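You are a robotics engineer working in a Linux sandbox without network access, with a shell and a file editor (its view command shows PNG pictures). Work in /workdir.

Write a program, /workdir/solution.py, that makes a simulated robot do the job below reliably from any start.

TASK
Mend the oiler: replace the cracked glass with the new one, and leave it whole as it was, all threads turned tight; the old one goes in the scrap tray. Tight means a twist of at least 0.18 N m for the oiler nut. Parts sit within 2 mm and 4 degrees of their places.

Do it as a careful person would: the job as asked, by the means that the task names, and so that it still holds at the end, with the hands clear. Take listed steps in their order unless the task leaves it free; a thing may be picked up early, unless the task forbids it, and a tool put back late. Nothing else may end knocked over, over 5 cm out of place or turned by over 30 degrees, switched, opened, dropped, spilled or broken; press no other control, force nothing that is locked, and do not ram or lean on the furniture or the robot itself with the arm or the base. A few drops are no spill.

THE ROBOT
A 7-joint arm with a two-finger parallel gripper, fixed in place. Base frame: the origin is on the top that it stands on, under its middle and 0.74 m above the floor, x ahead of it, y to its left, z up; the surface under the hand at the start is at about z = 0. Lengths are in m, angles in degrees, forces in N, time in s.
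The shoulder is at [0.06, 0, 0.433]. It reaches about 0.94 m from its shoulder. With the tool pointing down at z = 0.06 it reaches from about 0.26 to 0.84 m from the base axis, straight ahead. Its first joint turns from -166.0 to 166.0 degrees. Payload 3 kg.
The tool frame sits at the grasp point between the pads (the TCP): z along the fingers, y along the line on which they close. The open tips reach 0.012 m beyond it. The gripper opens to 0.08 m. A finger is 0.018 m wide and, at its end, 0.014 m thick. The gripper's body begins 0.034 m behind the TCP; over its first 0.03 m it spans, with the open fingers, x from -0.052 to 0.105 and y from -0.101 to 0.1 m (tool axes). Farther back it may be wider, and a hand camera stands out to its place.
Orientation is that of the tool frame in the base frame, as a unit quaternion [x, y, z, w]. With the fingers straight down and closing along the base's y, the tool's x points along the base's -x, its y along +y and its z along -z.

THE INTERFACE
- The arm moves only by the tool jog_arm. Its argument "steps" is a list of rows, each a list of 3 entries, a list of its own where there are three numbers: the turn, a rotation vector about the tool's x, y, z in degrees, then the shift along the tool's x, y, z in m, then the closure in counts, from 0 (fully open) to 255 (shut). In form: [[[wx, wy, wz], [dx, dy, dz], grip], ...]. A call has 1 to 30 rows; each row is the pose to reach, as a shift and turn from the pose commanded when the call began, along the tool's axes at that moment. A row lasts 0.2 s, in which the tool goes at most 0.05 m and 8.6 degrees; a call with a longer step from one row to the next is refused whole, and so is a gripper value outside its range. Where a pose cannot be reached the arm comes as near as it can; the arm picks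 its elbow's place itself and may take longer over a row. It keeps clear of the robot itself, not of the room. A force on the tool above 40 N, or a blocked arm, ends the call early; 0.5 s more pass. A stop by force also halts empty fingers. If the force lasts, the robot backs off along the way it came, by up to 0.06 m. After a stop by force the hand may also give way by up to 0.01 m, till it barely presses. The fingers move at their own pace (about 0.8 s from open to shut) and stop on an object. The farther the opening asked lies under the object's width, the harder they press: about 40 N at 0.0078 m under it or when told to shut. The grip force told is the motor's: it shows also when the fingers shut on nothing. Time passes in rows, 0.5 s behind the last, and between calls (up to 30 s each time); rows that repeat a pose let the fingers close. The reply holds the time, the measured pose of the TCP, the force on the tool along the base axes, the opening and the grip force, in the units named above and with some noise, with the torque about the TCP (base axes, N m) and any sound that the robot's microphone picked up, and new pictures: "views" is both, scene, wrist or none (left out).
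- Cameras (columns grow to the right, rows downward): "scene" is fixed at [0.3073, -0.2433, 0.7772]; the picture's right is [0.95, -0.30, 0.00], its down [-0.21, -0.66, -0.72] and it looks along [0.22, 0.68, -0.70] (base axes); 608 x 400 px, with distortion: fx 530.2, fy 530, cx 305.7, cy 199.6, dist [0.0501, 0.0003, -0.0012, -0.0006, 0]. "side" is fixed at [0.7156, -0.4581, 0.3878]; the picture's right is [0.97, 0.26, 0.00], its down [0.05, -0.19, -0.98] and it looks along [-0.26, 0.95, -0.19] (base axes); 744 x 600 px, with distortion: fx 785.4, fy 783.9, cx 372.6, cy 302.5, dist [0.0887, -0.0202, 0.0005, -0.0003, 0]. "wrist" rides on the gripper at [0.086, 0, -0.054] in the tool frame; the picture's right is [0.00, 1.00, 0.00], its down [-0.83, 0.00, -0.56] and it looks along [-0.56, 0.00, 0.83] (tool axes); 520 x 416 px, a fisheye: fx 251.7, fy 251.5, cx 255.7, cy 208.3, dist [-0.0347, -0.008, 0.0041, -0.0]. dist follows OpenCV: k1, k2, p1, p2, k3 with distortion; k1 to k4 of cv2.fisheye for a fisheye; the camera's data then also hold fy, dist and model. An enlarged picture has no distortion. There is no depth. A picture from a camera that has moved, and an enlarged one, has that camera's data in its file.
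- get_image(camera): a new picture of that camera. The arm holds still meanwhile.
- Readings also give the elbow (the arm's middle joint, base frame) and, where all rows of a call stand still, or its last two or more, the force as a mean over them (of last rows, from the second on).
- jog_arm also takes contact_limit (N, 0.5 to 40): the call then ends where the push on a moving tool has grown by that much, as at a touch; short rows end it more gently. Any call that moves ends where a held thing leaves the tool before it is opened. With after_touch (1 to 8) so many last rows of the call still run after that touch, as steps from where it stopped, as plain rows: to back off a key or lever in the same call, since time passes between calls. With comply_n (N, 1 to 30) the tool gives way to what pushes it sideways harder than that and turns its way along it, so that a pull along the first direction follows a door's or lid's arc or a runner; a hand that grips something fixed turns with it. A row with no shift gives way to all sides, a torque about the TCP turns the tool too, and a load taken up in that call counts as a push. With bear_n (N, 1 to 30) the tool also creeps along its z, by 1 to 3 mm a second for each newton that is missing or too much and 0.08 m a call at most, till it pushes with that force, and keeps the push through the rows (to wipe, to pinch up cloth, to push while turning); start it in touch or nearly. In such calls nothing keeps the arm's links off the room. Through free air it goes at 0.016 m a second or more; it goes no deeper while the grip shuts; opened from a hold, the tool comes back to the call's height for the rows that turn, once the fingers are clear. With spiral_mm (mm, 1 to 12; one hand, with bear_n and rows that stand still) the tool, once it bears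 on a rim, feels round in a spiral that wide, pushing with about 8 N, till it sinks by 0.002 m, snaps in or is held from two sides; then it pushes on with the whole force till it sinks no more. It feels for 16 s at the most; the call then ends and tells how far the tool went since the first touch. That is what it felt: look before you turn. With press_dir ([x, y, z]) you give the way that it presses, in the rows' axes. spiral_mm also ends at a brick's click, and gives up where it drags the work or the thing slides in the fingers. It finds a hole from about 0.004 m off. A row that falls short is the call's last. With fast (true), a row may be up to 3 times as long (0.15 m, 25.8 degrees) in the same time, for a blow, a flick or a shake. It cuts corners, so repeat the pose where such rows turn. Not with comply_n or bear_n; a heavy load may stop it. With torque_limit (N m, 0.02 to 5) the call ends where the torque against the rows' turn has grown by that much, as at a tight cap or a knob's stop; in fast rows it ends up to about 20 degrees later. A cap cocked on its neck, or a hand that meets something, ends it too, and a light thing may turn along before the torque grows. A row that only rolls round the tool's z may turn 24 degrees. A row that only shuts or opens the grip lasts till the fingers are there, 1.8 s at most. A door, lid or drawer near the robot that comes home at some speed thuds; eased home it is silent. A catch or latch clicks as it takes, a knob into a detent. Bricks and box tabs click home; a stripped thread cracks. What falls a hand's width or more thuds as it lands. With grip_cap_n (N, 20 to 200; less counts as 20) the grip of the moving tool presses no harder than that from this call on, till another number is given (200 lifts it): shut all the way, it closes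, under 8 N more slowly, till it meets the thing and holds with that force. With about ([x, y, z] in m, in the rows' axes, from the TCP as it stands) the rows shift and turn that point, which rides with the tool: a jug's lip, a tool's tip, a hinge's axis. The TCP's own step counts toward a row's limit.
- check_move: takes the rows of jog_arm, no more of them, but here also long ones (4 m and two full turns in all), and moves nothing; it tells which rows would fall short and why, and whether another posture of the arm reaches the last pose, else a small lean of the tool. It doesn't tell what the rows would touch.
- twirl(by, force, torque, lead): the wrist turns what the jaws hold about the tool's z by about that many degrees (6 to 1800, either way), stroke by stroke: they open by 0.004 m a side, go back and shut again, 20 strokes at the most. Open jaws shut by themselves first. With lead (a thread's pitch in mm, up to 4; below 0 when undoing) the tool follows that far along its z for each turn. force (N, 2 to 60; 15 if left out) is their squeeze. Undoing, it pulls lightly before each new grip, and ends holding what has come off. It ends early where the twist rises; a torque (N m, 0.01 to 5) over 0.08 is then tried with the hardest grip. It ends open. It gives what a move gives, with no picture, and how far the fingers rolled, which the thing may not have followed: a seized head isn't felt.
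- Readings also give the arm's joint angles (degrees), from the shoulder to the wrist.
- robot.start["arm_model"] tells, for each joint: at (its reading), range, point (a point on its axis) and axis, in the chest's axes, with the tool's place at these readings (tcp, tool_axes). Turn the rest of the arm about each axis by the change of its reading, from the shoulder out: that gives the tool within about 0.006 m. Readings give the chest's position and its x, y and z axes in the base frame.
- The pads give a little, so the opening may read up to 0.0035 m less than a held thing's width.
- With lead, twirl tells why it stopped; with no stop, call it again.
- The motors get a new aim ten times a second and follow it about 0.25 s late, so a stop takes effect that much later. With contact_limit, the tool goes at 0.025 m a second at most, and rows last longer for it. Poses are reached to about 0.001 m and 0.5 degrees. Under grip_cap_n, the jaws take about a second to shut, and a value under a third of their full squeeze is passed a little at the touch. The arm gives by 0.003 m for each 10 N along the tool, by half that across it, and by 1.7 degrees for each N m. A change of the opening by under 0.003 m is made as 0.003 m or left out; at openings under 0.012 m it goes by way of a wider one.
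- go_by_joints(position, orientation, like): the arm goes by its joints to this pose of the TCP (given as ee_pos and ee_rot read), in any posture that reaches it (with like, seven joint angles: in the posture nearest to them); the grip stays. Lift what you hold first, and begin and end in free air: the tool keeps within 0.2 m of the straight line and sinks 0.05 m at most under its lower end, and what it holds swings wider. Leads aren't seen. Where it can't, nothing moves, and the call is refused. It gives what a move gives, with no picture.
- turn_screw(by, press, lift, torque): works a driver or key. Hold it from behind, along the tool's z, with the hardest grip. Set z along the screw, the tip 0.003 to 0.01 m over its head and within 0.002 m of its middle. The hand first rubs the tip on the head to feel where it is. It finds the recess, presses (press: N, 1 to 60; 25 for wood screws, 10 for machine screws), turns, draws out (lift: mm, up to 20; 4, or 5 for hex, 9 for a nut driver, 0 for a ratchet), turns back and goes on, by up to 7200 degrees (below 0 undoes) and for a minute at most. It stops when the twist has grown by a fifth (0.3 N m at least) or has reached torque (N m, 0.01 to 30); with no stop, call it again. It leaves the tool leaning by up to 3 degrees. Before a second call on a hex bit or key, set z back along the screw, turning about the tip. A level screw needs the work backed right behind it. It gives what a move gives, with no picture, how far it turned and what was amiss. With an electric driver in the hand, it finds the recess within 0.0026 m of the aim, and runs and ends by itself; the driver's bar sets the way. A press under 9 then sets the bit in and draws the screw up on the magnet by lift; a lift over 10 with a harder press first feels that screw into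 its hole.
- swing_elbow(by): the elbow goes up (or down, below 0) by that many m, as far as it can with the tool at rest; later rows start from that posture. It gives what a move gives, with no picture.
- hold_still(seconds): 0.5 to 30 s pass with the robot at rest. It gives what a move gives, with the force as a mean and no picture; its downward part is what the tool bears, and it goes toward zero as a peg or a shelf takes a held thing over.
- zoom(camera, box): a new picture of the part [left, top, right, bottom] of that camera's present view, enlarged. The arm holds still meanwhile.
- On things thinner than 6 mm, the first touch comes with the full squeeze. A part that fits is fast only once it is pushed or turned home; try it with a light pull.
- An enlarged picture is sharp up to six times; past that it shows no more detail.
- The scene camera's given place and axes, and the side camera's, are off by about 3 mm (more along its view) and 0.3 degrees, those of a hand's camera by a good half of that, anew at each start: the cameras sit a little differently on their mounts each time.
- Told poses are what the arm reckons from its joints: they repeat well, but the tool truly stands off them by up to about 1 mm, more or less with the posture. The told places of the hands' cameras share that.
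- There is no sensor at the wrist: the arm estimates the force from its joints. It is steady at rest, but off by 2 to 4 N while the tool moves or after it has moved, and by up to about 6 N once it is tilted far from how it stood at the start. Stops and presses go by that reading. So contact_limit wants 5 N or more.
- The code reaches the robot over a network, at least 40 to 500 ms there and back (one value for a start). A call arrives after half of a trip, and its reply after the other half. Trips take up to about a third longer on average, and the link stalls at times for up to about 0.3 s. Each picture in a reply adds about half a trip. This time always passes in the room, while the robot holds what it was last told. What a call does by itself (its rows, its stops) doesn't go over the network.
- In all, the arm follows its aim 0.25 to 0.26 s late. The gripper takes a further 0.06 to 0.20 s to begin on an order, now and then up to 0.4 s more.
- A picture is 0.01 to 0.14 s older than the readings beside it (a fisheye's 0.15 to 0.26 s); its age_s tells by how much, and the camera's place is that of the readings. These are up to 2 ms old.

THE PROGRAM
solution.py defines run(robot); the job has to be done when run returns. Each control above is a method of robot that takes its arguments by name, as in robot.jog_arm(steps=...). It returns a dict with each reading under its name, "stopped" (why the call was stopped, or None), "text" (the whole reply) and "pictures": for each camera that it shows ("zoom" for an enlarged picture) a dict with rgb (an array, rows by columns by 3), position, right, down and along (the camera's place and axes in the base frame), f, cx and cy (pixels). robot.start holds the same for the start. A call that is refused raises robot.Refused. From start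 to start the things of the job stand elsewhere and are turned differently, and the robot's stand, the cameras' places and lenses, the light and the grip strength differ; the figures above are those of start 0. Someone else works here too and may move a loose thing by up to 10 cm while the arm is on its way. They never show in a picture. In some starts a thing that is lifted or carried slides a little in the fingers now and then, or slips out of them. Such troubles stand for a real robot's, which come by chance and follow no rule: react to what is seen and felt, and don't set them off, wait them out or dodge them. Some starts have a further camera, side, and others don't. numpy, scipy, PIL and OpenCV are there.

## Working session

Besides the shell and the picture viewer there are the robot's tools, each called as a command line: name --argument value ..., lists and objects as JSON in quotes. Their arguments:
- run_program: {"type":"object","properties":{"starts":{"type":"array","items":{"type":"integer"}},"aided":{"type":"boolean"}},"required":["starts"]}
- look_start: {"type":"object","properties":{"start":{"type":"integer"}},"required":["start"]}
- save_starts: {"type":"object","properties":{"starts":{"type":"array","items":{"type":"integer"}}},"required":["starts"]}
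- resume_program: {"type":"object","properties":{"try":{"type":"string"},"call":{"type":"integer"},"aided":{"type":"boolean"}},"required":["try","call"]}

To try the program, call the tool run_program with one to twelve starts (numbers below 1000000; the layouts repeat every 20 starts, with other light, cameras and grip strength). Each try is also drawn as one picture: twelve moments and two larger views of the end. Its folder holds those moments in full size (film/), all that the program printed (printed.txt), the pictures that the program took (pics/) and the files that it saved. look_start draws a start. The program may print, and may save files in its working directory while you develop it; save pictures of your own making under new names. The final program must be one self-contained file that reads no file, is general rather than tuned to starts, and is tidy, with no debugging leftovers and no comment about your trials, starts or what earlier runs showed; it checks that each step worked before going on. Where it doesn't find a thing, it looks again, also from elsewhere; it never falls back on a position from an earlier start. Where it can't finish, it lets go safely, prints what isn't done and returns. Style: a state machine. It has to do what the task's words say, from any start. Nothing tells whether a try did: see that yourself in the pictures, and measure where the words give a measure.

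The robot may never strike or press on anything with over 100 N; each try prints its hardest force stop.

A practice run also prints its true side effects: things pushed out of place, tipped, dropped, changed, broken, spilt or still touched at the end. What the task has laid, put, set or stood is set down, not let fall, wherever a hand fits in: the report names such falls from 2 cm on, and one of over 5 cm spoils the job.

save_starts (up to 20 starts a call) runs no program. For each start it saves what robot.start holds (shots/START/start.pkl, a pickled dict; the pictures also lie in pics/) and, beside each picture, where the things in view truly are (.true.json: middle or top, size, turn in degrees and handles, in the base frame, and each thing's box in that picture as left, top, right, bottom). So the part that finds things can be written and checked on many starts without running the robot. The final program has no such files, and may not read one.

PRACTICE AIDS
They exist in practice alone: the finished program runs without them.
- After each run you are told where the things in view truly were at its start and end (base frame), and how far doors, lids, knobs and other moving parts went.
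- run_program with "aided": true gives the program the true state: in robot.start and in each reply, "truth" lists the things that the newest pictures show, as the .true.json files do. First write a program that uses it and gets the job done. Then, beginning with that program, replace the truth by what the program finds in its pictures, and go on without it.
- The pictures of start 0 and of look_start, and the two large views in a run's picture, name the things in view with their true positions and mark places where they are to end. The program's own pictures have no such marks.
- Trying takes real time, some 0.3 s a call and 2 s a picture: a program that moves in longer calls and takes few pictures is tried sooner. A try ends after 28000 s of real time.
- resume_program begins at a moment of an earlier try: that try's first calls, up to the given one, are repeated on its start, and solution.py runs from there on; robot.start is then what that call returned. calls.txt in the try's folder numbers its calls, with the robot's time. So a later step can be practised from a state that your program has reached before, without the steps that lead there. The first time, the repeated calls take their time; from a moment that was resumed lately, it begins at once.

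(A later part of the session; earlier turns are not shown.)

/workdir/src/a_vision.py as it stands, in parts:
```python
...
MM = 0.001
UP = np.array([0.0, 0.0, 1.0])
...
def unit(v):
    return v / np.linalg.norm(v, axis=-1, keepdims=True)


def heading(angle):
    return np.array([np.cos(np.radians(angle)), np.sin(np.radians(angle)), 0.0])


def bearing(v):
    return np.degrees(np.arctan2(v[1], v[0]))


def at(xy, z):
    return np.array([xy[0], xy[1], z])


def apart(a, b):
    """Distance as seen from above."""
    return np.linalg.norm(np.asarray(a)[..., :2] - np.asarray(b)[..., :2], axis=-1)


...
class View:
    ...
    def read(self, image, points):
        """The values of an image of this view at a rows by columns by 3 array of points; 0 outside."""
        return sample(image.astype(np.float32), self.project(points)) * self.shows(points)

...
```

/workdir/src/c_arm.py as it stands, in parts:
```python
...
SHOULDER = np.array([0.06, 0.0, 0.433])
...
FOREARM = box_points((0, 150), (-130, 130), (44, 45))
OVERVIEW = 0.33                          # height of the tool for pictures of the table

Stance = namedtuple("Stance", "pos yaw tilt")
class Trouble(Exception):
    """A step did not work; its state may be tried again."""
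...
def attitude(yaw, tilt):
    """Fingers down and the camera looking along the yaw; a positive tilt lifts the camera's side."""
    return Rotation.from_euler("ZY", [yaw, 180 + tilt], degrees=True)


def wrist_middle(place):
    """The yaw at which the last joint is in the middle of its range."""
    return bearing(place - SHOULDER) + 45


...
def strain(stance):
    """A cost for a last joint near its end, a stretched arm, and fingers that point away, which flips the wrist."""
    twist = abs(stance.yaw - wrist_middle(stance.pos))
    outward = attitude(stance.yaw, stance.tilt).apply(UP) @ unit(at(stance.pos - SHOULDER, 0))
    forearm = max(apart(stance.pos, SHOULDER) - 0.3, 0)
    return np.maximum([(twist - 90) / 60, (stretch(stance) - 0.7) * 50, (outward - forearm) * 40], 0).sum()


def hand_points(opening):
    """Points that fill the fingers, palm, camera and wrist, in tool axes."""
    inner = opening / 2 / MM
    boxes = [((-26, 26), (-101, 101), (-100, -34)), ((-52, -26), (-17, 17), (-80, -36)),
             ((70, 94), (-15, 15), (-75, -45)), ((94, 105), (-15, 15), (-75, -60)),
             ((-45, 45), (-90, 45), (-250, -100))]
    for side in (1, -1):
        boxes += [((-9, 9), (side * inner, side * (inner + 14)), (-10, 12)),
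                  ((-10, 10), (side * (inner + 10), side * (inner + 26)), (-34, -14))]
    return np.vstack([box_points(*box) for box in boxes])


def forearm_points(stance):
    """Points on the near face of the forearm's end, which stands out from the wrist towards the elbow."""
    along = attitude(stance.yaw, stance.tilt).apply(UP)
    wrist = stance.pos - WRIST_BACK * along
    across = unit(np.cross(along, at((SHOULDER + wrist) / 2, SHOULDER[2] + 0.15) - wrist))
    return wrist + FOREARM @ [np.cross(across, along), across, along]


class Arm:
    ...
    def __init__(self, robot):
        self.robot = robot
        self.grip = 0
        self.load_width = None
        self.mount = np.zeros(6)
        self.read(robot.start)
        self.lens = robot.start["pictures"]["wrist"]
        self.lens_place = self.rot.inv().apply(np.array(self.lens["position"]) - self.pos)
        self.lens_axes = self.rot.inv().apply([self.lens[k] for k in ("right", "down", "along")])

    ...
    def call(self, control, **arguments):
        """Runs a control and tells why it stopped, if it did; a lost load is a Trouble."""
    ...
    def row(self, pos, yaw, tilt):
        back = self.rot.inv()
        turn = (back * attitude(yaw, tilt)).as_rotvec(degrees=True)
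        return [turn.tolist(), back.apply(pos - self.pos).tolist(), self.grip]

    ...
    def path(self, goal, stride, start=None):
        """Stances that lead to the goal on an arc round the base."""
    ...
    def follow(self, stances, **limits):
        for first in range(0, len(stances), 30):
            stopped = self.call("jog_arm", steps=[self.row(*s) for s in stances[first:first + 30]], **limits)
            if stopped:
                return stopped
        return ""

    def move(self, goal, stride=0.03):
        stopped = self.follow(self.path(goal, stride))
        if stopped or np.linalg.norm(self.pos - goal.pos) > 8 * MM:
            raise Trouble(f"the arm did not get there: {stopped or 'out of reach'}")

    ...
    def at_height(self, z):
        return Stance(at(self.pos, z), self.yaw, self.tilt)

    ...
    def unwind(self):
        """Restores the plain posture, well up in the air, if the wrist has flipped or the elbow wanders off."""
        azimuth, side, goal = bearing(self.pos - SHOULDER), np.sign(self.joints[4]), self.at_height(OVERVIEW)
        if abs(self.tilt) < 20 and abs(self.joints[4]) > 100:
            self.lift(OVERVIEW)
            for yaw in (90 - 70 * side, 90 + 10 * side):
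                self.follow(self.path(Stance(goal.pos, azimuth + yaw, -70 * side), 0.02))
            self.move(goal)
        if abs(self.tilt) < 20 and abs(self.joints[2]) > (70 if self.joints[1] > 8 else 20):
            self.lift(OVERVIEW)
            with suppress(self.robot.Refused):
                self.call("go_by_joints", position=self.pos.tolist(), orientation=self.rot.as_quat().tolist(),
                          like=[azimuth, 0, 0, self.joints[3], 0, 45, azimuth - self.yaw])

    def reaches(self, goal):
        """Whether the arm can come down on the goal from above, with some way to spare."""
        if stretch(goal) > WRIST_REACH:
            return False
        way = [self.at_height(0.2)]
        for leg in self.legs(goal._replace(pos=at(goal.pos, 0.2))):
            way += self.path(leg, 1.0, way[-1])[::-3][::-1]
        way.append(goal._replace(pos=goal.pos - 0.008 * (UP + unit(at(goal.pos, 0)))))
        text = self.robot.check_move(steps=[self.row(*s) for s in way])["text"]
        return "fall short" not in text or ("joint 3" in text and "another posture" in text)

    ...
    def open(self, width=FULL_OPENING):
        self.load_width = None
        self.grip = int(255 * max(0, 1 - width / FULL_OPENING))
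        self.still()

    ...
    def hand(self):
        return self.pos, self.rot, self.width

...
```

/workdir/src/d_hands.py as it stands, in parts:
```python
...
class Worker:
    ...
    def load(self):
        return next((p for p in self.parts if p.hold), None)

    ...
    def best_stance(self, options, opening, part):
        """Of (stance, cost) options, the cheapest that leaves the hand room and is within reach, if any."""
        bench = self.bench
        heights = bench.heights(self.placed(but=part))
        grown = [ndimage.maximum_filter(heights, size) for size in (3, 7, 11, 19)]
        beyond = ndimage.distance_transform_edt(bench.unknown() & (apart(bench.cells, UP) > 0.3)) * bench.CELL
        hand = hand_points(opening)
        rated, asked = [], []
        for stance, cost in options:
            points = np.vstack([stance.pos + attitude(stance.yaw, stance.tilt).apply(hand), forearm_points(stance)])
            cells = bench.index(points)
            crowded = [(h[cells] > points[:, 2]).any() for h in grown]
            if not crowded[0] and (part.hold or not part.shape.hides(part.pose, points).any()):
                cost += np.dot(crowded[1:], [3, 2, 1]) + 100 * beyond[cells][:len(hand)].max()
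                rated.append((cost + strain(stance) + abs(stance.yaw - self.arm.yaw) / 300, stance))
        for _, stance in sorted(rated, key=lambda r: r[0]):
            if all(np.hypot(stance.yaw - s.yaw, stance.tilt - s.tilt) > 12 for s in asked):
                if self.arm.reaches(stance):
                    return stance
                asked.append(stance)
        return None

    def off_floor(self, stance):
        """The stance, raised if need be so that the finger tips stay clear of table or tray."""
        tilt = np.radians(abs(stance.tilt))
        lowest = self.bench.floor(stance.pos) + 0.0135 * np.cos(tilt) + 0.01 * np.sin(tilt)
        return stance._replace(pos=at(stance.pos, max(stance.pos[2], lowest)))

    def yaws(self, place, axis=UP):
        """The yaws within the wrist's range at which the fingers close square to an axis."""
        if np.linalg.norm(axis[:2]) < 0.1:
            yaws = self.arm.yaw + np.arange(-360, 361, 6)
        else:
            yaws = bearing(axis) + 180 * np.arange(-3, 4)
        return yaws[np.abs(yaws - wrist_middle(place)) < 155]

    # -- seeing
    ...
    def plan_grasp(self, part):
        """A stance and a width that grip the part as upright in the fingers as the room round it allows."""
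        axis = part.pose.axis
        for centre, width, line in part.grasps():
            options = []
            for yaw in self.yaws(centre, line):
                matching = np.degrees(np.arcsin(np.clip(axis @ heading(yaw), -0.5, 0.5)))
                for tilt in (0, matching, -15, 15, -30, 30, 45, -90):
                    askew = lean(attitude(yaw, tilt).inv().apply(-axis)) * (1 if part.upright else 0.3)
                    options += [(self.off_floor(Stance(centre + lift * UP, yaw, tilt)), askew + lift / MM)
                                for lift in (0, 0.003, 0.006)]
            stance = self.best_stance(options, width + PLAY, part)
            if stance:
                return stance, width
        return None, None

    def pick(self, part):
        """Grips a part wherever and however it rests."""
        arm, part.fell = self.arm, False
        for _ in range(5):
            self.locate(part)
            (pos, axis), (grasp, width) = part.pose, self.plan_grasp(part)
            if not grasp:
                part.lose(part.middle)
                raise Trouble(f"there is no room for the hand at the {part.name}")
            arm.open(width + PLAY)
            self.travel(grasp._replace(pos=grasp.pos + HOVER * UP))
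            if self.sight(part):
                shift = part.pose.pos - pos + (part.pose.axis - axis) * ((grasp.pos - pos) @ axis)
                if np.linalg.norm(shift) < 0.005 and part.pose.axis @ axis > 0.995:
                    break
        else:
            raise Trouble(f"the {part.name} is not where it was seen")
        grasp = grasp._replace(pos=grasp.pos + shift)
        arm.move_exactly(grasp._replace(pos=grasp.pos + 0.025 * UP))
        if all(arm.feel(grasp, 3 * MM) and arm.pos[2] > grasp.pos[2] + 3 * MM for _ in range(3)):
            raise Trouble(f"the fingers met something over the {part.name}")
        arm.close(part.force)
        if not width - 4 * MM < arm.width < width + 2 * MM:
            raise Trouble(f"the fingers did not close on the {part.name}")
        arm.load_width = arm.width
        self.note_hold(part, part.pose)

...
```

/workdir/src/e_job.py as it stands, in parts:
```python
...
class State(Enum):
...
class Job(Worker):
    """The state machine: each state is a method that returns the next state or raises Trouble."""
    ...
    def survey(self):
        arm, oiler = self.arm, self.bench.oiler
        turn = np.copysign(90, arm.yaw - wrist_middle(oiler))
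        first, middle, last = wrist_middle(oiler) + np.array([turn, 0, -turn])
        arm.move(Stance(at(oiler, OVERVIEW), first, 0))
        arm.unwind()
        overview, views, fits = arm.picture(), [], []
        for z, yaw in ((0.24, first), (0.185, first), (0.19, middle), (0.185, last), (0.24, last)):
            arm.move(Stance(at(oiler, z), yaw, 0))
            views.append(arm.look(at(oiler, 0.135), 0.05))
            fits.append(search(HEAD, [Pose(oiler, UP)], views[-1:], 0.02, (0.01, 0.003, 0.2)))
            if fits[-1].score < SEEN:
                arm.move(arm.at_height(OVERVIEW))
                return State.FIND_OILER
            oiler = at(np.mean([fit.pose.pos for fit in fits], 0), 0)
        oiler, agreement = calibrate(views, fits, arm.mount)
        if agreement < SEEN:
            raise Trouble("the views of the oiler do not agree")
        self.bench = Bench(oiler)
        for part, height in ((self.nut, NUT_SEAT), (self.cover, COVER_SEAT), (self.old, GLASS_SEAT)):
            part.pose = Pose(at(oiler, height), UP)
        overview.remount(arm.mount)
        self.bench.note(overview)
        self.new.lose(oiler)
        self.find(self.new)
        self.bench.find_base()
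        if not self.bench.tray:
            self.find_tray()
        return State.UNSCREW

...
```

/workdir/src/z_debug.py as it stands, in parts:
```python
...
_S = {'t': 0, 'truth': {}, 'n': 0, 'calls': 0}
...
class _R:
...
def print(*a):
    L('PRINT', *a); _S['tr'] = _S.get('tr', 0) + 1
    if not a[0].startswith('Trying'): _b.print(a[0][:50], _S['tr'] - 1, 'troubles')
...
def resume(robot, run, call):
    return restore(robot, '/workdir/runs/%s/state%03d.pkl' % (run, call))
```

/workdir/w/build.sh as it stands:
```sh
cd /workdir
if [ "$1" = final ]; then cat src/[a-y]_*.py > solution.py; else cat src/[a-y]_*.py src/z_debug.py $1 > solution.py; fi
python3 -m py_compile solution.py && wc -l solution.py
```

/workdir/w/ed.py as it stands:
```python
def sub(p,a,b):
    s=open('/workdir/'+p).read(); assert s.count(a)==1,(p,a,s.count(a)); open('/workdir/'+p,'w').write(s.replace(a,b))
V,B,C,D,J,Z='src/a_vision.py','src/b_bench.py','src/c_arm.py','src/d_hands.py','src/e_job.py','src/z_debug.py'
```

resume_program --try "060_start92" --call 7 --aided true

```text
start 92: the program ran to its end; ended at 17 s after 17 calls; force stops 0; side effects: none; picture: runs/064_start92/film.png
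truly, at the start (base frame, m): glass middle [0.33, 0.545, 0.028], turned 72.0 degrees; oiler cover middle [0.128, 0.55, 0.128], turned -90.0 degrees; oiler nut middle [0.128, 0.55, 0.147], turned -90.0 degrees; cracked glass middle [0.128, 0.55, 0.096], turned -90.0 degrees; scrap tray top [0.13, 0.783, 0.004], turned -73.0 degrees
truly, at the end (base frame, m): glass middle [0.33, 0.545, 0.028], turned 72.0 degrees; oiler cover middle [0.128, 0.55, 0.128], turned -90.0 degrees; oiler nut middle [0.128, 0.55, 0.147], turned -90.0 degrees; cracked glass middle [0.128, 0.55, 0.096], turned -90.0 degrees; scrap tray top [0.13, 0.783, 0.004], turned -73.0 degrees
ok 0.5 8.4 [-0.2499  0.5008  0.3588] [12.3, -60.1, 89.6, 110.4, 61.7, 80.3, 84.2] 0
ok 0.5 9.6 [-0.2497  0.5007  0.3588] [12.3, -59.0, 90.1, 110.5, 60.8, 79.6, 84.6] 0
ok 0.5 10.8 [-0.2498  0.5008  0.3588] [12.3, -60.0, 89.6, 110.4, 61.6, 80.3, 84.2] 0
ok 0.5 12.1 [-0.2497  0.5007  0.3588] [12.3, -59.0, 90.1, 110.5, 60.8, 79.6, 84.6] 0
ok 0.5 13.3 [-0.2498  0.5009  0.3588] [12.2, -60.3, 89.4, 110.3, 61.9, 80.5, 84.1] 0
ok 0.5 14.5 [-0.2497  0.5007  0.3588] [12.3, -59.3, 89.9, 110.4, 61.0, 79.8, 84.5] 0
ok 0.5 15.7 [-0.2498  0.5009  0.3588] [12.3, -60.3, 89.4, 110.3, 61.9, 80.5, 84.1] 0
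ok 0.5 16.9 [-0.2497  0.5007  0.3588] [12.3, -59.1, 90.0, 110.4, 60.9, 79.7, 84.5] 0
```

resume_program --try "060_start92" --call 8 --aided true

```text
start 92: the program ran to its end; ended at 18 s after 33 calls; force stops 0; side effects: none; picture: runs/065_start92/film.png
truly, at the start (base frame, m): glass middle [0.33, 0.545, 0.028], turned 72.0 degrees; oiler cover middle [0.128, 0.55, 0.128], turned -90.0 degrees; oiler nut middle [0.128, 0.55, 0.147], turned -90.0 degrees; cracked glass middle [0.128, 0.55, 0.096], turned -90.0 degrees; scrap tray top [0.13, 0.783, 0.004], turned -73.0 degrees
truly, at the end (base frame, m): glass middle [0.33, 0.545, 0.028], turned 72.0 degrees; oiler cover middle [0.128, 0.55, 0.128], turned -90.0 degrees; oiler nut middle [0.128, 0.55, 0.147], turned -90.0 degrees; cracked glass middle [0.128, 0.55, 0.096], turned -90.0 degrees; scrap tray top [0.13, 0.783, 0.004], turned -73.0 degrees
```

```bash
cd /workdir && cat > w/x2.py <<'E'

def run(robot):
    j = resume(robot, '060_start92', 7); a = j.arm
    az = bearing(a.pos - SHOULDER)
    _b.print('yaw', a.yaw)
    a.follow(a.path(Stance(at(SHOULDER + 0.32 * heading(az), 0.42), a.yaw, 0), 0.03)); _b.print(a.pos, a.joints)
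    for k in range(5):
        try:
            a.call('go_by_joints', position=list(a.pos), orientation=a.rot.as_quat().tolist(), like=[az, 0, 0, a.joints[3], 0, 45, az - a.yaw])
            _b.print('ok', _S['t'], a.pos, a.joints, round(a.yaw)); break
        except robot.Refused as e:
            a.call('swing_elbow', by=0.3); _b.print('swing', a.pos, a.joints)
E
sh w/build.sh w/x2.py
```

```text
1576 solution.py
```

resume_program --try "060_start92" --call 7 --aided true

```text
start 92: the program ran to its end; ended at 16 s after 12 calls; force stops 0; side effects: none; picture: runs/066_start92/film.png
truly, at the start (base frame, m): glass middle [0.33, 0.545, 0.028], turned 72.0 degrees; oiler cover middle [0.128, 0.55, 0.128], turned -90.0 degrees; oiler nut middle [0.128, 0.55, 0.147], turned -90.0 degrees; cracked glass middle [0.128, 0.55, 0.096], turned -90.0 degrees; scrap tray top [0.13, 0.783, 0.004], turned -73.0 degrees
truly, at the end (base frame, m): glass middle [0.33, 0.545, 0.028], turned 72.0 degrees; oiler cover middle [0.128, 0.55, 0.128], turned -90.0 degrees; oiler nut middle [0.128, 0.55, 0.147], turned -90.0 degrees; cracked glass middle [0.128, 0.55, 0.096], turned -90.0 degrees; scrap tray top [0.13, 0.783, 0.004], turned -73.0 degrees
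yaw 1.4210854715202004e-14
[-0.1476  0.3361  0.4031] [49.9, -58.3, 61.8, 144.5, 50.0, 78.7, 81.4]
swing [-0.148  0.336  0.403] [57.9, -47.9, 57.6, 145.6, 41.7, 70.8, 88.1]
swing [-0.148   0.3361  0.403 ] [57.8, -48.0, 57.6, 145.6, 41.8, 70.9, 88.1]
swing [-0.148   0.3361  0.403 ] [57.8, -48.0, 57.6, 145.6, 41.8, 70.9, 88.1]
swing [-0.148   0.3361  0.403 ] [57.8, -48.0, 57.6, 145.6, 41.8, 70.9, 88.1]
swing [-0.148   0.3361  0.403 ] [57.8, -48.0, 57.6, 145.6, 41.8, 70.9, 88.1]
```

resume_program --try "060_start92" --call 8 --aided true

```text
start 92: the program ran to its end; ended at 19 s after 12 calls; force stops 0; side effects: none; picture: runs/067_start92/film.png
truly, at the start (base frame, m): glass middle [0.33, 0.545, 0.028], turned 72.0 degrees; oiler cover middle [0.128, 0.55, 0.128], turned -90.0 degrees; oiler nut middle [0.128, 0.55, 0.147], turned -90.0 degrees; cracked glass middle [0.128, 0.55, 0.096], turned -90.0 degrees; scrap tray top [0.13, 0.783, 0.004], turned -73.0 degrees
truly, at the end (base frame, m): glass middle [0.33, 0.545, 0.028], turned 72.0 degrees; oiler cover middle [0.128, 0.55, 0.128], turned -90.0 degrees; oiler nut middle [0.128, 0.55, 0.147], turned -90.0 degrees; cracked glass middle [0.128, 0.55, 0.096], turned -90.0 degrees; scrap tray top [0.13, 0.783, 0.004], turned -73.0 degrees
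yaw 18.058288832798496
[-0.044   0.4465  0.3783] [4.7, -93.8, 67.7, 132.4, 77.3, 108.8, 32.8]
swing [-0.044   0.4465  0.3783] [4.7, -93.7, 67.7, 132.3, 77.2, 108.8, 32.8]
swing [-0.044   0.4465  0.3783] [4.7, -93.7, 67.7, 132.3, 77.2, 108.8, 32.8]
swing [-0.044   0.4465  0.3783] [4.7, -93.7, 67.7, 132.3, 77.2, 108.8, 32.8]
swing [-0.044   0.4465  0.3783] [4.7, -93.7, 67.7, 132.3, 77.2, 108.8, 32.8]
swing [-0.044   0.4465  0.3783] [4.7, -93.7, 67.7, 132.3, 77.2, 108.8, 32.8]
```

save_starts --starts '[1012,1032,1052,1072,1010,1030,1050,1006,1026,1046,1011,1031,1019,1039,1005,1025,1018,1038,1092,1112]'

```text
shots/1012: start.pkl, pics/000_scene.true.json, pics/000_wrist.true.json, pics/000_side.true.json
shots/1032: start.pkl, pics/000_scene.true.json, pics/000_wrist.true.json, pics/000_side.true.json
shots/1052: start.pkl, pics/000_scene.true.json, pics/000_wrist.true.json, pics/000_side.true.json
shots/1072: start.pkl, pics/000_scene.true.json, pics/000_wrist.true.json, pics/000_side.true.json
shots/1010: start.pkl, pics/000_scene.true.json, pics/000_wrist.true.json, pics/000_side.true.json
shots/1030: start.pkl, pics/000_scene.true.json, pics/000_wrist.true.json, pics/000_side.true.json
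shots/1050: start.pkl, pics/000_scene.true.json, pics/000_wrist.true.json, pics/000_side.true.json
shots/1006: start.pkl, pics/000_scene.true.json, pics/000_wrist.true.json, pics/000_side.true.json
shots/1026: start.pkl, pics/000_scene.true.json, pics/000_wrist.true.json, pics/000_side.true.json
shots/1046: start.pkl, pics/000_scene.true.json, pics/000_wrist.true.json, pics/000_side.true.json
shots/1011: start.pkl, pics/000_scene.true.json, pics/000_wrist.true.json, pics/000_side.true.json
shots/1031: start.pkl, pics/000_scene.true.json, pics/000_wrist.true.json, pics/000_side.true.json
shots/1019: start.pkl, pics/000_scene.true.json, pics/000_wrist.true.json, pics/000_side.true.json
shots/1039: start.pkl, pics/000_scene.true.json, pics/000_wrist.true.json, pics/000_side.true.json
shots/1005: start.pkl, pics/000_scene.true.json, pics/000_wrist.true.json, pics/000_side.true.json
shots/1025: start.pkl, pics/000_scene.true.json, pics/000_wrist.true.json, pics/000_side.true.json
shots/1018: start.pkl, pics/000_scene.true.json, pics/000_wrist.true.json, pics/000_side.true.json
shots/1038: start.pkl, pics/000_scene.true.json, pics/000_wrist.true.json, pics/000_side.true.json
shots/1092: start.pkl, pics/000_scene.true.json, pics/000_wrist.true.json, pics/000_side.true.json
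shots/1112: start.pkl, pics/000_scene.true.json, pics/000_wrist.true.json, pics/000_side.true.json
```

```bash
cd /workdir && python3 -c "
import pickle,glob
for f in sorted(glob.glob('shots/1???')):
    d=pickle.load(open(f+'/start.pkl','rb'));print(f[6:],d['ee_pos'],[round(x) for x in d['joint angles']])"
```

```text
1005 [0.1992, 0.4288, 0.3717] [70, -12, 2, 142, 0, 51, 72]
1006 [0.0579, 0.3919, 0.4357] [65, -30, 23, 146, 13, 63, 80]
1010 [0.4241, 0.1541, 0.3948] [20, -24, 2, 149, 1, 55, 22]
1011 [0.4716, 0.1948, 0.4418] [23, -16, 2, 135, 1, 62, 25]
1012 [0.3136, 0.252, 0.4341] [43, -34, 2, 151, 1, 63, 44]
1018 [0.31, 0.4626, 0.4169] [59, -3, 2, 124, 0, 59, 62]
1019 [0.2447, 0.3102, 0.4089] [58, -32, 1, 153, 0, 59, 59]
1025 [0.2811, 0.3493, 0.4159] [56, -22, 2, 144, 1, 58, 57]
1026 [0.2347, 0.4931, 0.4195] [69, -3, 2, 124, 0, 59, 70]
1030 [0.3792, 0.3022, 0.3635] [41, -13, 2, 144, 1, 49, 43]
1031 [-0.1966, 0.5173, 0.427] [125, 5, -9, 112, 1, 62, 116]
1032 [0.0836, 0.5212, 0.4332] [74, -4, 13, 123, 1, 61, 87]
1038 [0.0586, 0.4336, 0.4138] [63, -20, 26, 141, 10, 58, 82]
1039 [0.009, 0.4342, 0.4157] [58, -22, 36, 140, 15, 59, 84]
1046 [0.4073, 0.2677, 0.4151] [45, -18, -7, 140, -3, 58, 40]
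1050 [0.3573, 0.1302, 0.4289] [22, -41, 1, 156, 1, 65, 23]
1052 [-0.1357, 0.4554, 0.4084] [77, -9, 35, 130, 6, 57, 109]
1072 [-0.1443, 0.4634, 0.4212] [79, -8, 34, 128, 5, 59, 110]
1092 [0.0556, 0.5043, 0.3399] [90, 0, 0, 134, 0, 47, 90]
1112 [0.2478, 0.4795, 0.4358] [66, -6, 3, 124, 0, 61, 68]
```

```bash
cd /workdir && cat > w/fk.py <<'E'
import pickle, numpy as np
from scipy.spatial.transform import Rotation as R
m=pickle.load(open('shots/92/start.pkl','rb'))['arm_model']
def fk(q):
    p=np.array(m['tcp']); r=R.identity()
    for k in range(6,-1,-1):
        t=R.from_rotvec(np.radians(q[k]-m['at'][k])*np.array(m['axis'][k])); p=t.apply(p-m['point'][k])+m['point'][k]; r=t*r
    return p+[0,0,0.433], r.apply([0,0,-1])
if __name__=='__main__':
  for a,b in (([12.1, -52.1, 93.7, 111.1, 55.0, 74.4, 87.2],[122,14,0,111,0,55,0]),([12.1, -52.1, 93.7, 111.1, 55.0, 74.4, 87.2],[83,8,0,124,0,48,0]),([57.8, -48.0, 57.6, 145.6, 41.8, 70.9, 88.1],[122,-25,0,146,0,58,0]),([-6.1, -83.3, 78.6, 113.6, 79.1, 97.7, 40.6],[103,10,0,114,0,55,0]),([-6.1, -83.3, 78.6, 113.6, 79.1, 97.7, 40.6],[103,-25,0,146,0,58,0])):
    print([np.round(fk(q)[0],2).tolist() for q in np.linspace(a,b,5)])
E
python3 w/fk.py
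cat > w/x2.py <<'E'

def run(robot):
    j = resume(robot, '060_start92', 7); a = j.arm
    az = bearing(a.pos - SHOULDER)
    _b.print(robot.check_move(steps=[a.row(at(SHOULDER + 0.32 * heading(az), 0.42), a.yaw, 0)])['text'][:200])
    for r, z, d in ((0.59, 0.36, 0), (0.55, 0.33, -39), (0.45, 0.33, 0), (0.37, 0.33, 0), (0.37, 0.33, -39), (0.45, 0.25, 0)):
        try:
            a.call('go_by_joints', position=list(at(SHOULDER + r * heading(az + d), z)), orientation=attitude(az + d - 20, 0).as_quat().tolist(), like=[az + d, 0, 0, a.joints[3], 0, 45, 20])
            _b.print('ok', r, z, d, _S['t'], a.pos, a.joints, round(a.yaw)); break
        except robot.Refused as e:
            _b.print('refused', r, z, d)
E
sh w/build.sh w/x2.py
```

```text
[[-0.25, 0.5, 0.36], [-0.29, 0.46, 0.56], [-0.25, 0.46, 0.61], [-0.25, 0.5, 0.52], [-0.26, 0.51, 0.36]]
[[-0.25, 0.5, 0.36], [-0.19, 0.51, 0.54], [-0.07, 0.53, 0.58], [0.04, 0.56, 0.49], [0.13, 0.55, 0.33]]
[[-0.15, 0.34, 0.4], [-0.15, 0.33, 0.44], [-0.15, 0.33, 0.46], [-0.15, 0.33, 0.45], [-0.15, 0.34, 0.42]]
[[-0.07, 0.55, 0.35], [-0.16, 0.48, 0.59], [-0.1, 0.46, 0.68], [-0.05, 0.53, 0.59], [-0.07, 0.58, 0.38]]
[[-0.07, 0.55, 0.35], [-0.13, 0.46, 0.54], [-0.08, 0.4, 0.61], [-0.03, 0.39, 0.56], [-0.03, 0.39, 0.42]]
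1575 solution.py
```

resume_program --try "060_start92" --call 7 --aided true

```text
start 92: the program ran to its end; ended at 9 s after 8 calls; force stops 0; side effects: none; picture: runs/069_start92/film.png
truly, at the start (base frame, m): glass middle [0.33, 0.545, 0.028], turned 72.0 degrees; oiler cover middle [0.128, 0.55, 0.128], turned -90.0 degrees; oiler nut middle [0.128, 0.55, 0.147], turned -90.0 degrees; cracked glass middle [0.128, 0.55, 0.096], turned -90.0 degrees; scrap tray top [0.13, 0.783, 0.004], turned -73.0 degrees
truly, at the end (base frame, m): glass middle [0.33, 0.545, 0.028], turned 72.0 degrees; oiler cover middle [0.128, 0.55, 0.128], turned -90.0 degrees; oiler nut middle [0.128, 0.55, 0.147], turned -90.0 degrees; cracked glass middle [0.128, 0.55, 0.096], turned -90.0 degrees; scrap tray top [0.13, 0.783, 0.004], turned -73.0 degrees
would fall short: row 1 (row 1: the arm would meet the robot's body; short by 0.076 m and 0.0 degrees; no clear posture reaches the last pose from here; it does with the tool turned by [-15.0, 0.0, 0.
refused 0.59 0.36 0
refused 0.55 0.33 -39
refused 0.45 0.33 0
refused 0.37 0.33 0
refused 0.37 0.33 -39
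refused 0.45 0.25 0
```

resume_program --try "060_start92" --call 8 --aided true

```text
start 92: the program ran to its end; ended at 12 s after 8 calls; force stops 0; side effects: none; picture: runs/070_start92/film.png
truly, at the start (base frame, m): glass middle [0.33, 0.545, 0.028], turned 72.0 degrees; oiler cover middle [0.128, 0.55, 0.128], turned -90.0 degrees; oiler nut middle [0.128, 0.55, 0.147], turned -90.0 degrees; cracked glass middle [0.128, 0.55, 0.096], turned -90.0 degrees; scrap tray top [0.13, 0.783, 0.004], turned -73.0 degrees
truly, at the end (base frame, m): glass middle [0.33, 0.545, 0.028], turned 72.0 degrees; oiler cover middle [0.128, 0.55, 0.128], turned -90.0 degrees; oiler nut middle [0.128, 0.55, 0.147], turned -90.0 degrees; cracked glass middle [0.128, 0.55, 0.096], turned -90.0 degrees; scrap tray top [0.13, 0.783, 0.004], turned -73.0 degrees
would fall short: row 1 (row 1: the arm would meet the robot's body; short by 0.141 m and 0.0 degrees; another posture of the arm reaches the last pose)
refused 0.59 0.36 0
refused 0.55 0.33 -39
refused 0.45 0.33 0
refused 0.37 0.33 0
refused 0.37 0.33 -39
refused 0.45 0.25 0
```

View /workdir/runs/060_start92/film.png

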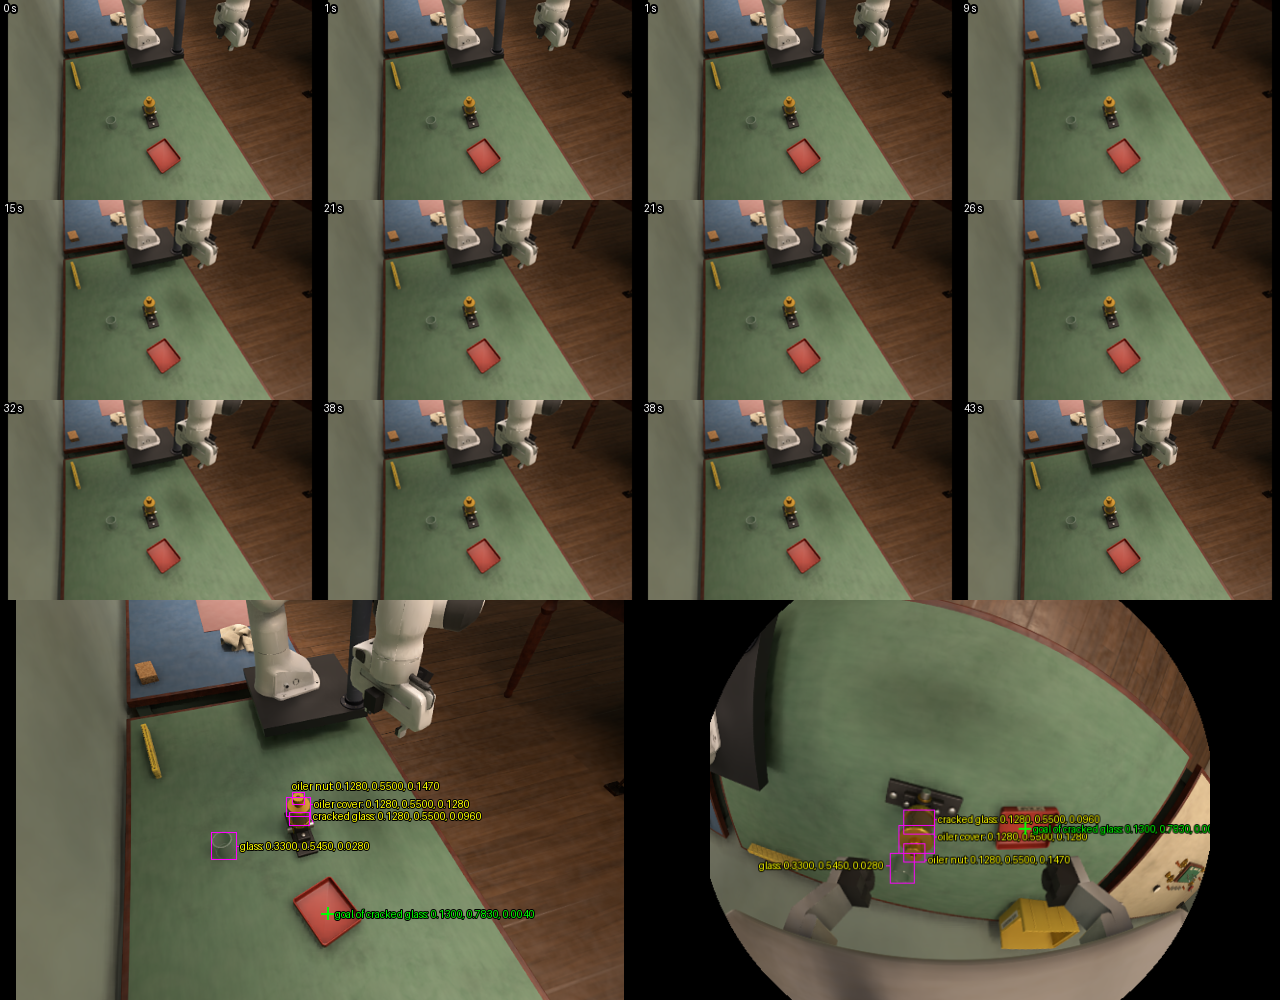

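```bash
cd /workdir && python3 -c "
import pickle,glob
for s in [92]+list(range(20))+[1031,1052]:
    d=pickle.load(open(f'shots/{s}/start.pkl','rb'));print(s,[round(x,2) for x in d['pictures']['scene']['position']],end='; ')"
cat > w/x2.py <<'E'

def run(robot):
    j = resume(robot, '060_start92', 7); a = j.arm
    az = bearing(a.pos - SHOULDER)
    for r, z, tilt, d in ((0.45, 0.8, 0, 0), (0.35, 0.85, 0, 20), (0.5, 1.0, -90, 0), (0.45, 1.1, -90, 20), (0.3, 1.2, -120, 20)):
        way = [a.at_height(a.pos[2])]
        for g in (Stance(at(SHOULDER + 0.55 * heading(az + d), 0.6), az + d, 0), Stance(at(SHOULDER + r * heading(az + d), z), az + d, tilt), Stance(at(SHOULDER + r * heading(60), z), 60, tilt), Stance(at(SHOULDER + 0.4 * heading(60), 0.45), 60, 0)):
            way += a.path(g, 0.03, way[-1])[::-4][::-1]
            _b.print(len(way), end=' ')
        try: _b.print(robot.check_move(steps=[a.row(*s) for s in way[:30]])['text'][:220])
        except robot.Refused as e: _b.print(e)
E
sh w/build.sh w/x2.py
```

```text
92 [np.float64(0.25), np.float64(1.11), np.float64(0.84)]; 0 [np.float64(0.31), np.float64(-0.24), np.float64(0.78)]; 1 [np.float64(0.82), np.float64(0.53), np.float64(0.84)]; 2 [np.float64(0.23), np.float64(-0.52), np.float64(0.64)]; 3 [np.float64(0.63), np.float64(-0.22), np.float64(0.79)]; 4 [np.float64(0.94), np.float64(0.35), np.float64(0.85)]; 5 [np.float64(0.01), np.float64(1.18), np.float64(0.69)]; 6 [np.float64(-0.4), np.float64(0.17), np.float64(0.77)]; 7 [np.float64(-0.06), np.float64(0.54), np.float64(0.74)]; 8 [np.float64(-0.43), np.float64(1.0), np.float64(0.87)]; 9 [np.float64(-0.11), np.float64(0.66), np.float64(0.8)]; 10 [np.float64(0.37), np.float64(0.88), np.float64(0.92)]; 11 [np.float64(0.0), np.float64(1.17), np.float64(0.69)];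 12 [np.float64(0.08), np.float64(1.29), np.float64(0.64)]; 13 [np.float64(0.35), np.float64(0.61), np.float64(0.76)]; 14 [np.float64(0.69), np.float64(-0.11), np.float64(0.81)]; 15 [np.float64(0.59), np.float64(-0.18), np.float64(0.82)]; 16 [np.float64(-0.35), np.float64(0.44), np.float64(0.59)]; 17 [np.float64(0.94), np.float64(0.38), np.float64(0.77)]; 18 [np.float64(0.39), np.float64(0.97), np.float64(0.73)]; 19 [np.float64(0.35), np.float64(0.81), np.float64(0.71)]; 1031 [np.float64(0.14), np.float64(1.25), np.float64(0.72)]; 1052 [np.float64(0.28), np.float64(1.08), np.float64(0.85)]; 1575 solution.py
```

resume_program --try "060_start92" --call 7 --aided true

```text
start 92: the program ran to its end; ended at 8 s after 6 calls; force stops 0; side effects: none; picture: runs/071_start92/film.png
truly, at the start (base frame, m): glass middle [0.33, 0.545, 0.028], turned 72.0 degrees; oiler cover middle [0.128, 0.55, 0.128], turned -90.0 degrees; oiler nut middle [0.128, 0.55, 0.147], turned -90.0 degrees; cracked glass middle [0.128, 0.55, 0.096], turned -90.0 degrees; scrap tray top [0.13, 0.783, 0.004], turned -73.0 degrees
truly, at the end (base frame, m): glass middle [0.33, 0.545, 0.028], turned 72.0 degrees; oiler cover middle [0.128, 0.55, 0.128], turned -90.0 degrees; oiler nut middle [0.128, 0.55, 0.147], turned -90.0 degrees; cracked glass middle [0.128, 0.55, 0.096], turned -90.0 degrees; scrap tray top [0.13, 0.783, 0.004], turned -73.0 degrees
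6 8 13 16 would fall short: row 7, 8, 9, 10, 11, 12, 13, 14, 15, 16 (row 7: the arm would meet the robot's body; short by 0.011 m and 0.0 degrees; another posture of the arm reaches the last pose)
6 9 14 18 would fall short: row 8, 9, 10, 11, 12, 13, 14, 15, 16, 17, 18 (row 8: the arm would meet the robot's body; short by 0.019 m and 0.0 degrees; another posture of the arm reaches the last pose)
6 10 15 20 would fall short: row 8, 9, 10, 11, 12, 13, 14, 15, 16, 17, 18, 19, 20 (row 8: the arm would meet the robot's body; short by 0.058 m and 14.0 degrees; another posture of the arm reaches the last pose)
6 11 17 23 would fall short: row 8, 9, 10, 11, 12, 13, 14, 15, 16, 17, 18, 19, 20, 21, 22, 23 (row 8: the arm would meet the robot's body; short by 0.01 m and 2.0 degrees; another posture of the arm reaches the last pose)
6 12 16 23 would fall short: row 8, 9, 10, 11, 12, 13, 14, 15, 16, 17, 18, 19, 20, 21, 22, 23 (row 8: the arm would meet the robot's body; short by 0.059 m and 12.0 degrees; another posture of the arm reaches the last pose)
```

```bash
cd /workdir && python3 - <<'E'
exec(open('w/ed.py').read())
sub(C,'''    def reaches(self, goal):''','''    def unhook(self):
        """Frees an arm whose elbow is hooked round the mast on its stand: it straightens, rises and folds again."""
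        model, j = self.robot.start["arm_model"], self.joints
        if j[1] > -35 or j[2] < 65:
            return
        for posture in ([*j[:3], 20, *j[4:]], [j[0], 0, j[2], 20, 0, 55, 0], [75, 0, 0, 20, 0, 55, 0], FOLDED):
            for joints in np.linspace(self.joints, posture, 5)[1:]:
                pos, rot = model["tcp"], Rotation.from_matrix(np.transpose(model["tool_axes"]))
                for angle, point, axis in list(zip(joints - model["at"], model["point"], model["axis"]))[::-1]:
                    turn = Rotation.from_rotvec(np.multiply(angle, axis), degrees=True)
                    pos, rot = turn.apply(np.subtract(pos, point)) + point, turn * rot
                self.go_by_joints(pos + self.robot.start["chest position"], rot, joints)

    def go_by_joints(self, pos, rot, like):
        self.call("go_by_joints", position=pos.tolist(), orientation=rot.as_quat().tolist(), like=list(like))

    def reaches(self, goal):''')
sub(C,'''                self.call("go_by_joints", position=self.pos.tolist(), orientation=self.rot.as_quat().tolist(),
                          like=[azimuth, 0, 0, self.joints[3], 0, 45, azimuth - self.yaw])
''','''                self.go_by_joints(self.pos, self.rot, [azimuth, 0, 0, self.joints[3], 0, 45, azimuth - self.yaw])
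''')
sub(C,'''OVERVIEW = 0.33 ''','''FOLDED = [75, -15, 0, 140, 0, 55, 0]     # joint angles of a plain posture with the fingers down
OVERVIEW = 0.33 ''')
sub(J,'''        turn = np.copysign(90, arm.yaw - wrist_middle(oiler))
''','''        arm.unhook()
        arm.unwind()
        turn = np.copysign(90, arm.yaw - wrist_middle(oiler))
''')
# forearm for two elbow places
sub(C,'''    """Points on the near face of the forearm's end, which stands out from the wrist towards the elbow."""
''','''    """Points on the near face of the forearm's end, for an elbow that stays up or swings out with the hand."""
''')
sub(C,'''    across = unit(np.cross(along, at((SHOULDER + wrist) / 2, SHOULDER[2] + 0.15) - wrist))
    return wrist + FOREARM @ [np.cross(across, along), across, along]
''','''    elbows = [at((SHOULDER + wrist) / 2 - swing * along, SHOULDER[2] + 0.15) for swing in (0, 0.3)]
    sides = unit(np.cross(along, elbows - wrist))
    return np.vstack([wrist + FOREARM @ [np.cross(side, along), side, along] for side in sides])
''')
# barred stances
sub(C,'''        self.load_width = None
        self.mount''','''        self.load_width = None
        self.barred = []                 # stances that the hand did not get to
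        self.mount''')
sub(C,'''            raise Trouble(f"the arm did not get there''','''            self.barred.append(goal)
            raise Trouble(f"the arm did not get there''')
sub(C,'''def hand_points(opening):''','''def alike(a, b):
    return apart(a.pos, b.pos) < 0.03 and np.hypot(a.yaw - b.yaw, a.tilt - b.tilt) < 13


def hand_points(opening):''')
sub(D,'''                rated.append((cost + strain(stance) + abs(stance.yaw - self.arm.yaw) / 300, stance))
''','''                cost += strain(stance) + 10 * sum(alike(stance, s) for s in self.arm.barred)
                rated.append((cost + abs(stance.yaw - self.arm.yaw) / 300, stance))
''')
sub(D,'''            if all(np.hypot(stance.yaw - s.yaw, stance.tilt - s.tilt) > 12 for s in asked):''','''            if not any(alike(stance, s) for s in asked):''')
sub(D,'''            raise Trouble(f"the fingers met''','''            arm.barred.append(grasp)
            raise Trouble(f"the fingers met''')
# looser yaws
sub(D,'''        """The yaws within the wrist's range at which the fingers close square to an axis."""
        if np.linalg.norm(axis[:2]) < 0.1:
            yaws = self.arm.yaw + np.arange(-360, 361, 6)
        else:
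            yaws = bearing(axis) + 180 * np.arange(-3, 4)
        return yaws[np.abs(yaws - wrist_middle(place)) < 155]
''','''        """The yaws within the wrist's range at which the fingers close about square to an axis."""
        yaws = (self.arm.yaw if apart(axis, UP) < 0.1 else bearing(axis)) + np.arange(-540, 541, 6)
        return [yaw for yaw in yaws if abs(yaw - wrist_middle(place)) < 155 and abs(heading(yaw + 90) @ axis) < 0.22]
''')
sub(D,'''                    options += [(self.off_floor(Stance(centre + lift * UP, yaw, tilt)), askew + lift / MM)
''','''                    askew += 40 * abs(heading(yaw + 90) @ line)
                    options += [(self.off_floor(Stance(centre + lift * UP, yaw, tilt)), askew + lift / MM)
''')
E
sed -n 1,75p src/a_vision.py; grep -n "STATE GATHER" runs/060_start96/log.txt | head -2;  grep -n "STATE FIT_GLASS" runs/060_start93/log.txt | head -3
cat > w/x2.py <<'E'

def run(robot):
    j = Job(_R(robot)); j.unscrew = lambda: State.DONE
    j.run()
E
sh w/build.sh w/x2.py
```

```text
"""Mend a drip oiler: take off nut and cover, swap the cracked glass for the new one, close it up.

The parts are bodies of revolution. They are found by fitting their outlines to pictures of the
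hand camera, and every grip, release and seat is checked before the next state begins.
Lengths are in m and angles in degrees; part drawings are in mm.
"""
from collections import Counter, namedtuple
from contextlib import suppress
from enum import Enum
from itertools import product

import cv2
import numpy as np
from scipy import ndimage
from scipy.spatial.transform import Rotation

MM = 0.001
UP = np.array([0.0, 0.0, 1.0])

Pose = namedtuple("Pose", "pos axis")
Fit = namedtuple("Fit", "pose score evidence")


def unit(v):
    return v / np.linalg.norm(v, axis=-1, keepdims=True)


def heading(angle):
    return np.array([np.cos(np.radians(angle)), np.sin(np.radians(angle)), 0.0])


def bearing(v):
    return np.degrees(np.arctan2(v[1], v[0]))


def at(xy, z):
    return np.array([xy[0], xy[1], z])


def apart(a, b):
    """Distance as seen from above."""
    return np.linalg.norm(np.asarray(a)[..., :2] - np.asarray(b)[..., :2], axis=-1)


def lean(axis):
    """Angle between an axis and the vertical."""
    return np.degrees(np.arccos(np.clip(axis[2], -1, 1)))


def directions(widest, step=15):
    """Axes about `step` apart that lean by up to `widest`."""
    axes = []
    for tip in np.radians(np.arange(0, widest + 1, step)):
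        count = max(1, round(360 * np.sin(tip) / step))
        axes += [np.sin(tip) * heading(360 * k / count) + np.cos(tip) * UP for k in range(count)]
    return axes


def square_grid(half, step):
    """Level offsets that fill a square, as rows by columns by 3."""
    ticks = step * np.arange(-round(half / step), round(half / step) + 1)
    x, y = np.meshgrid(ticks, ticks, indexing="ij")
    return np.stack([x, y, np.zeros_like(x)], -1)


def box_points(*spans):
    """Points that fill a box, given by its three spans in mm."""
    grid = np.meshgrid(*(np.linspace(a, b, int(abs(b - a) / 12) + 2) for a, b in spans))
    return np.stack(grid, -1).reshape(-1, 3) * MM


# ---------------------------------------------------------------- shapes

class Shape:
    """A body of revolution, drawn as polygons of (radius, height) in mm; its pose is at its foot."""
86: 424.9 STATE GATHER #189 cpu 48
89: 430.6 STATE GATHER #190 cpu 48
94: 444.4 STATE FIT_GLASS #205 cpu 42
103: 474.6 STATE FIT_GLASS #223 cpu 44
120: 538.0 STATE FIT_GLASS #265 cpu 53
1593 solution.py
```

run_program --starts '[92]' --aided true

```text
start 92: the program ran to its end; ended at 73 s after 48 calls; force stops 0; side effects: none; picture: runs/072_start92/film.png
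truly, at the start (base frame, m): glass middle [0.33, 0.545, 0.028], turned 72.0 degrees; oiler cover middle [0.128, 0.55, 0.128], turned -90.0 degrees; oiler nut middle [0.128, 0.55, 0.147], turned -90.0 degrees; cracked glass middle [0.128, 0.55, 0.096], turned -90.0 degrees; scrap tray top [0.13, 0.783, 0.004], turned -73.0 degrees
truly, at the end (base frame, m): glass middle [0.33, 0.545, 0.028], turned 72.0 degrees; oiler cover middle [0.128, 0.55, 0.128], turned -90.0 degrees; oiler nut middle [0.128, 0.55, 0.147], turned -90.0 degrees; cracked glass middle [0.128, 0.55, 0.096], turned -90.0 degrees; scrap tray top [0.13, 0.783, 0.004], turned -73.0 degrees; scrap tray middle [0.13, 0.783, 0.011], turned -73.0 degrees
The oiler is mended, its nut took 0.00 N m, and th 0 troubles
```

```bash
cd /workdir && r=$(ls -d runs/*_start92 | tail -1); echo $r; head -22 $r/joints.txt | cut -c1-100; head -8 $r/log.txt | cut -c1-160
```

```text
runs/072_start92
#8 go_by_joints [-416.5 508.3 481.3] [12.0, -51.9, 93.8, 88.3, 54.9, 74.4, 87.2]
#9 go_by_joints [-563.7 436.0 607.8] [11.9, -51.3, 94.9, 65.5, 53.8, 73.9, 87.6]
#10 go_by_joints [-668.0 295.3 720.2] [12.1, -51.3, 95.6, 42.9, 52.9, 73.8, 87.5]
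#11 go_by_joints [-712.2 110.7 798.2] [10.7, -52.2, 94.2, 18.2, 55.1, 74.8, 87.9]
#12 go_by_joints [-594.5 165.3 982.7] [10.7, -39.5, 91.6, 18.6, 44.3, 70.2, 65.4]
#13 go_by_joints [-435.2 212.0 1129.7] [15.7, -26.4, 89.2, 22.5, 28.8, 63.8, 43.1]
#14 go_by_joints [-238.5 258.8 1230.4] [9.0, -15.4, 84.3, 18.3, 27.1, 60.9, 20.1]
#15 go_by_joints [-24.3 302.1 1276.4] [13.8, -2.0, 82.5, 20.1, 10.5, 55.2, -1.6]
#16 go_by_joints [19.2 302.3 1279.0] [11.6, -1.4, 79.1, 19.2, 8.2, 55.6, -1.3]
#17 go_by_joints [62.3 303.2 1279.7] [9.5, -1.2, 73.6, 19.2, 8.3, 55.6, -1.4]
#18 go_by_joints [103.8 304.1 1278.9] [6.8, -1.1, 69.1, 19.9, 7.8, 55.1, -1.4]
#19 go_by_joints [141.0 303.0 1276.7] [4.8, -0.9, 66.5, 20.6, 4.5, 54.7, -0.9]
#20 go_by_joints [173.0 505.1 1113.0] [19.7, -4.8, 51.9, 50.6, 4.3, 54.6, -0.8]
#21 go_by_joints [201.4 592.1 881.8] [39.4, -8.2, 33.5, 80.7, 2.7, 54.4, -0.8]
#22 go_by_joints [209.6 562.9 630.8] [56.2, -11.6, 17.7, 110.3, 1.4, 54.8, -0.3]
#23 go_by_joints [175.6 432.7 399.5] [72.8, -15.0, 2.2, 140.1, 0.8, 54.8, -0.5]
#24 jog_arm [126.4 544.3 329.7] [73.9, 7.3, 9.2, 125.4, -1.3, 47.3, 46.0]
#27 jog_arm [128.0 544.7 239.8] [73.8, 17.2, 9.0, 127.2, -4.8, 36.3, 48.2]
#30 jog_arm [125.4 551.6 185.6] [76.8, 24.7, 6.1, 125.9, -5.8, 29.5, 49.3]
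#33 jog_arm [125.4 552.0 190.0] [57.6, 26.6, 24.4, 125.3, -19.9, 31.7, -31.2]
#36 jog_arm [125.2 551.3 185.2] [42.8, 32.1, 39.0, 124.1, -35.8, 35.3, -110.2]
#39 jog_arm [127.2 551.0 239.5] [37.0, 25.7, 45.9, 124.9, -28.2, 40.4, -116.0]
   0.0 STATE FIND_OILER #0 cpu 0
   4.3 STATE SURVEY #7 cpu 2
  59.7   v010 tray True [128.1 779.0 4.0]
  59.7  find new glass [127.6 550.7 0.0]
  64.7   v011 tray True [130.0 782.4 4.0]
  66.5   v012 settle new glass score 0.59 ev 149 [328.8 546.0 -0.1] lean 0.1 y 0.00/0.00 ERR [-1.2 1.0 -0.6] true tilt 0
  66.5  oiler [127.6 550.7 0.0] base 89 mount [-0.4 -2.7 -1.5] [-0.1 -0.2 -0.0] ERR [-0.4 0.7 0.0] true tilt 0
  72.9 PRINT The oiler is mended, its nut took 0.00 N m, and the old glass is in the tray.
```

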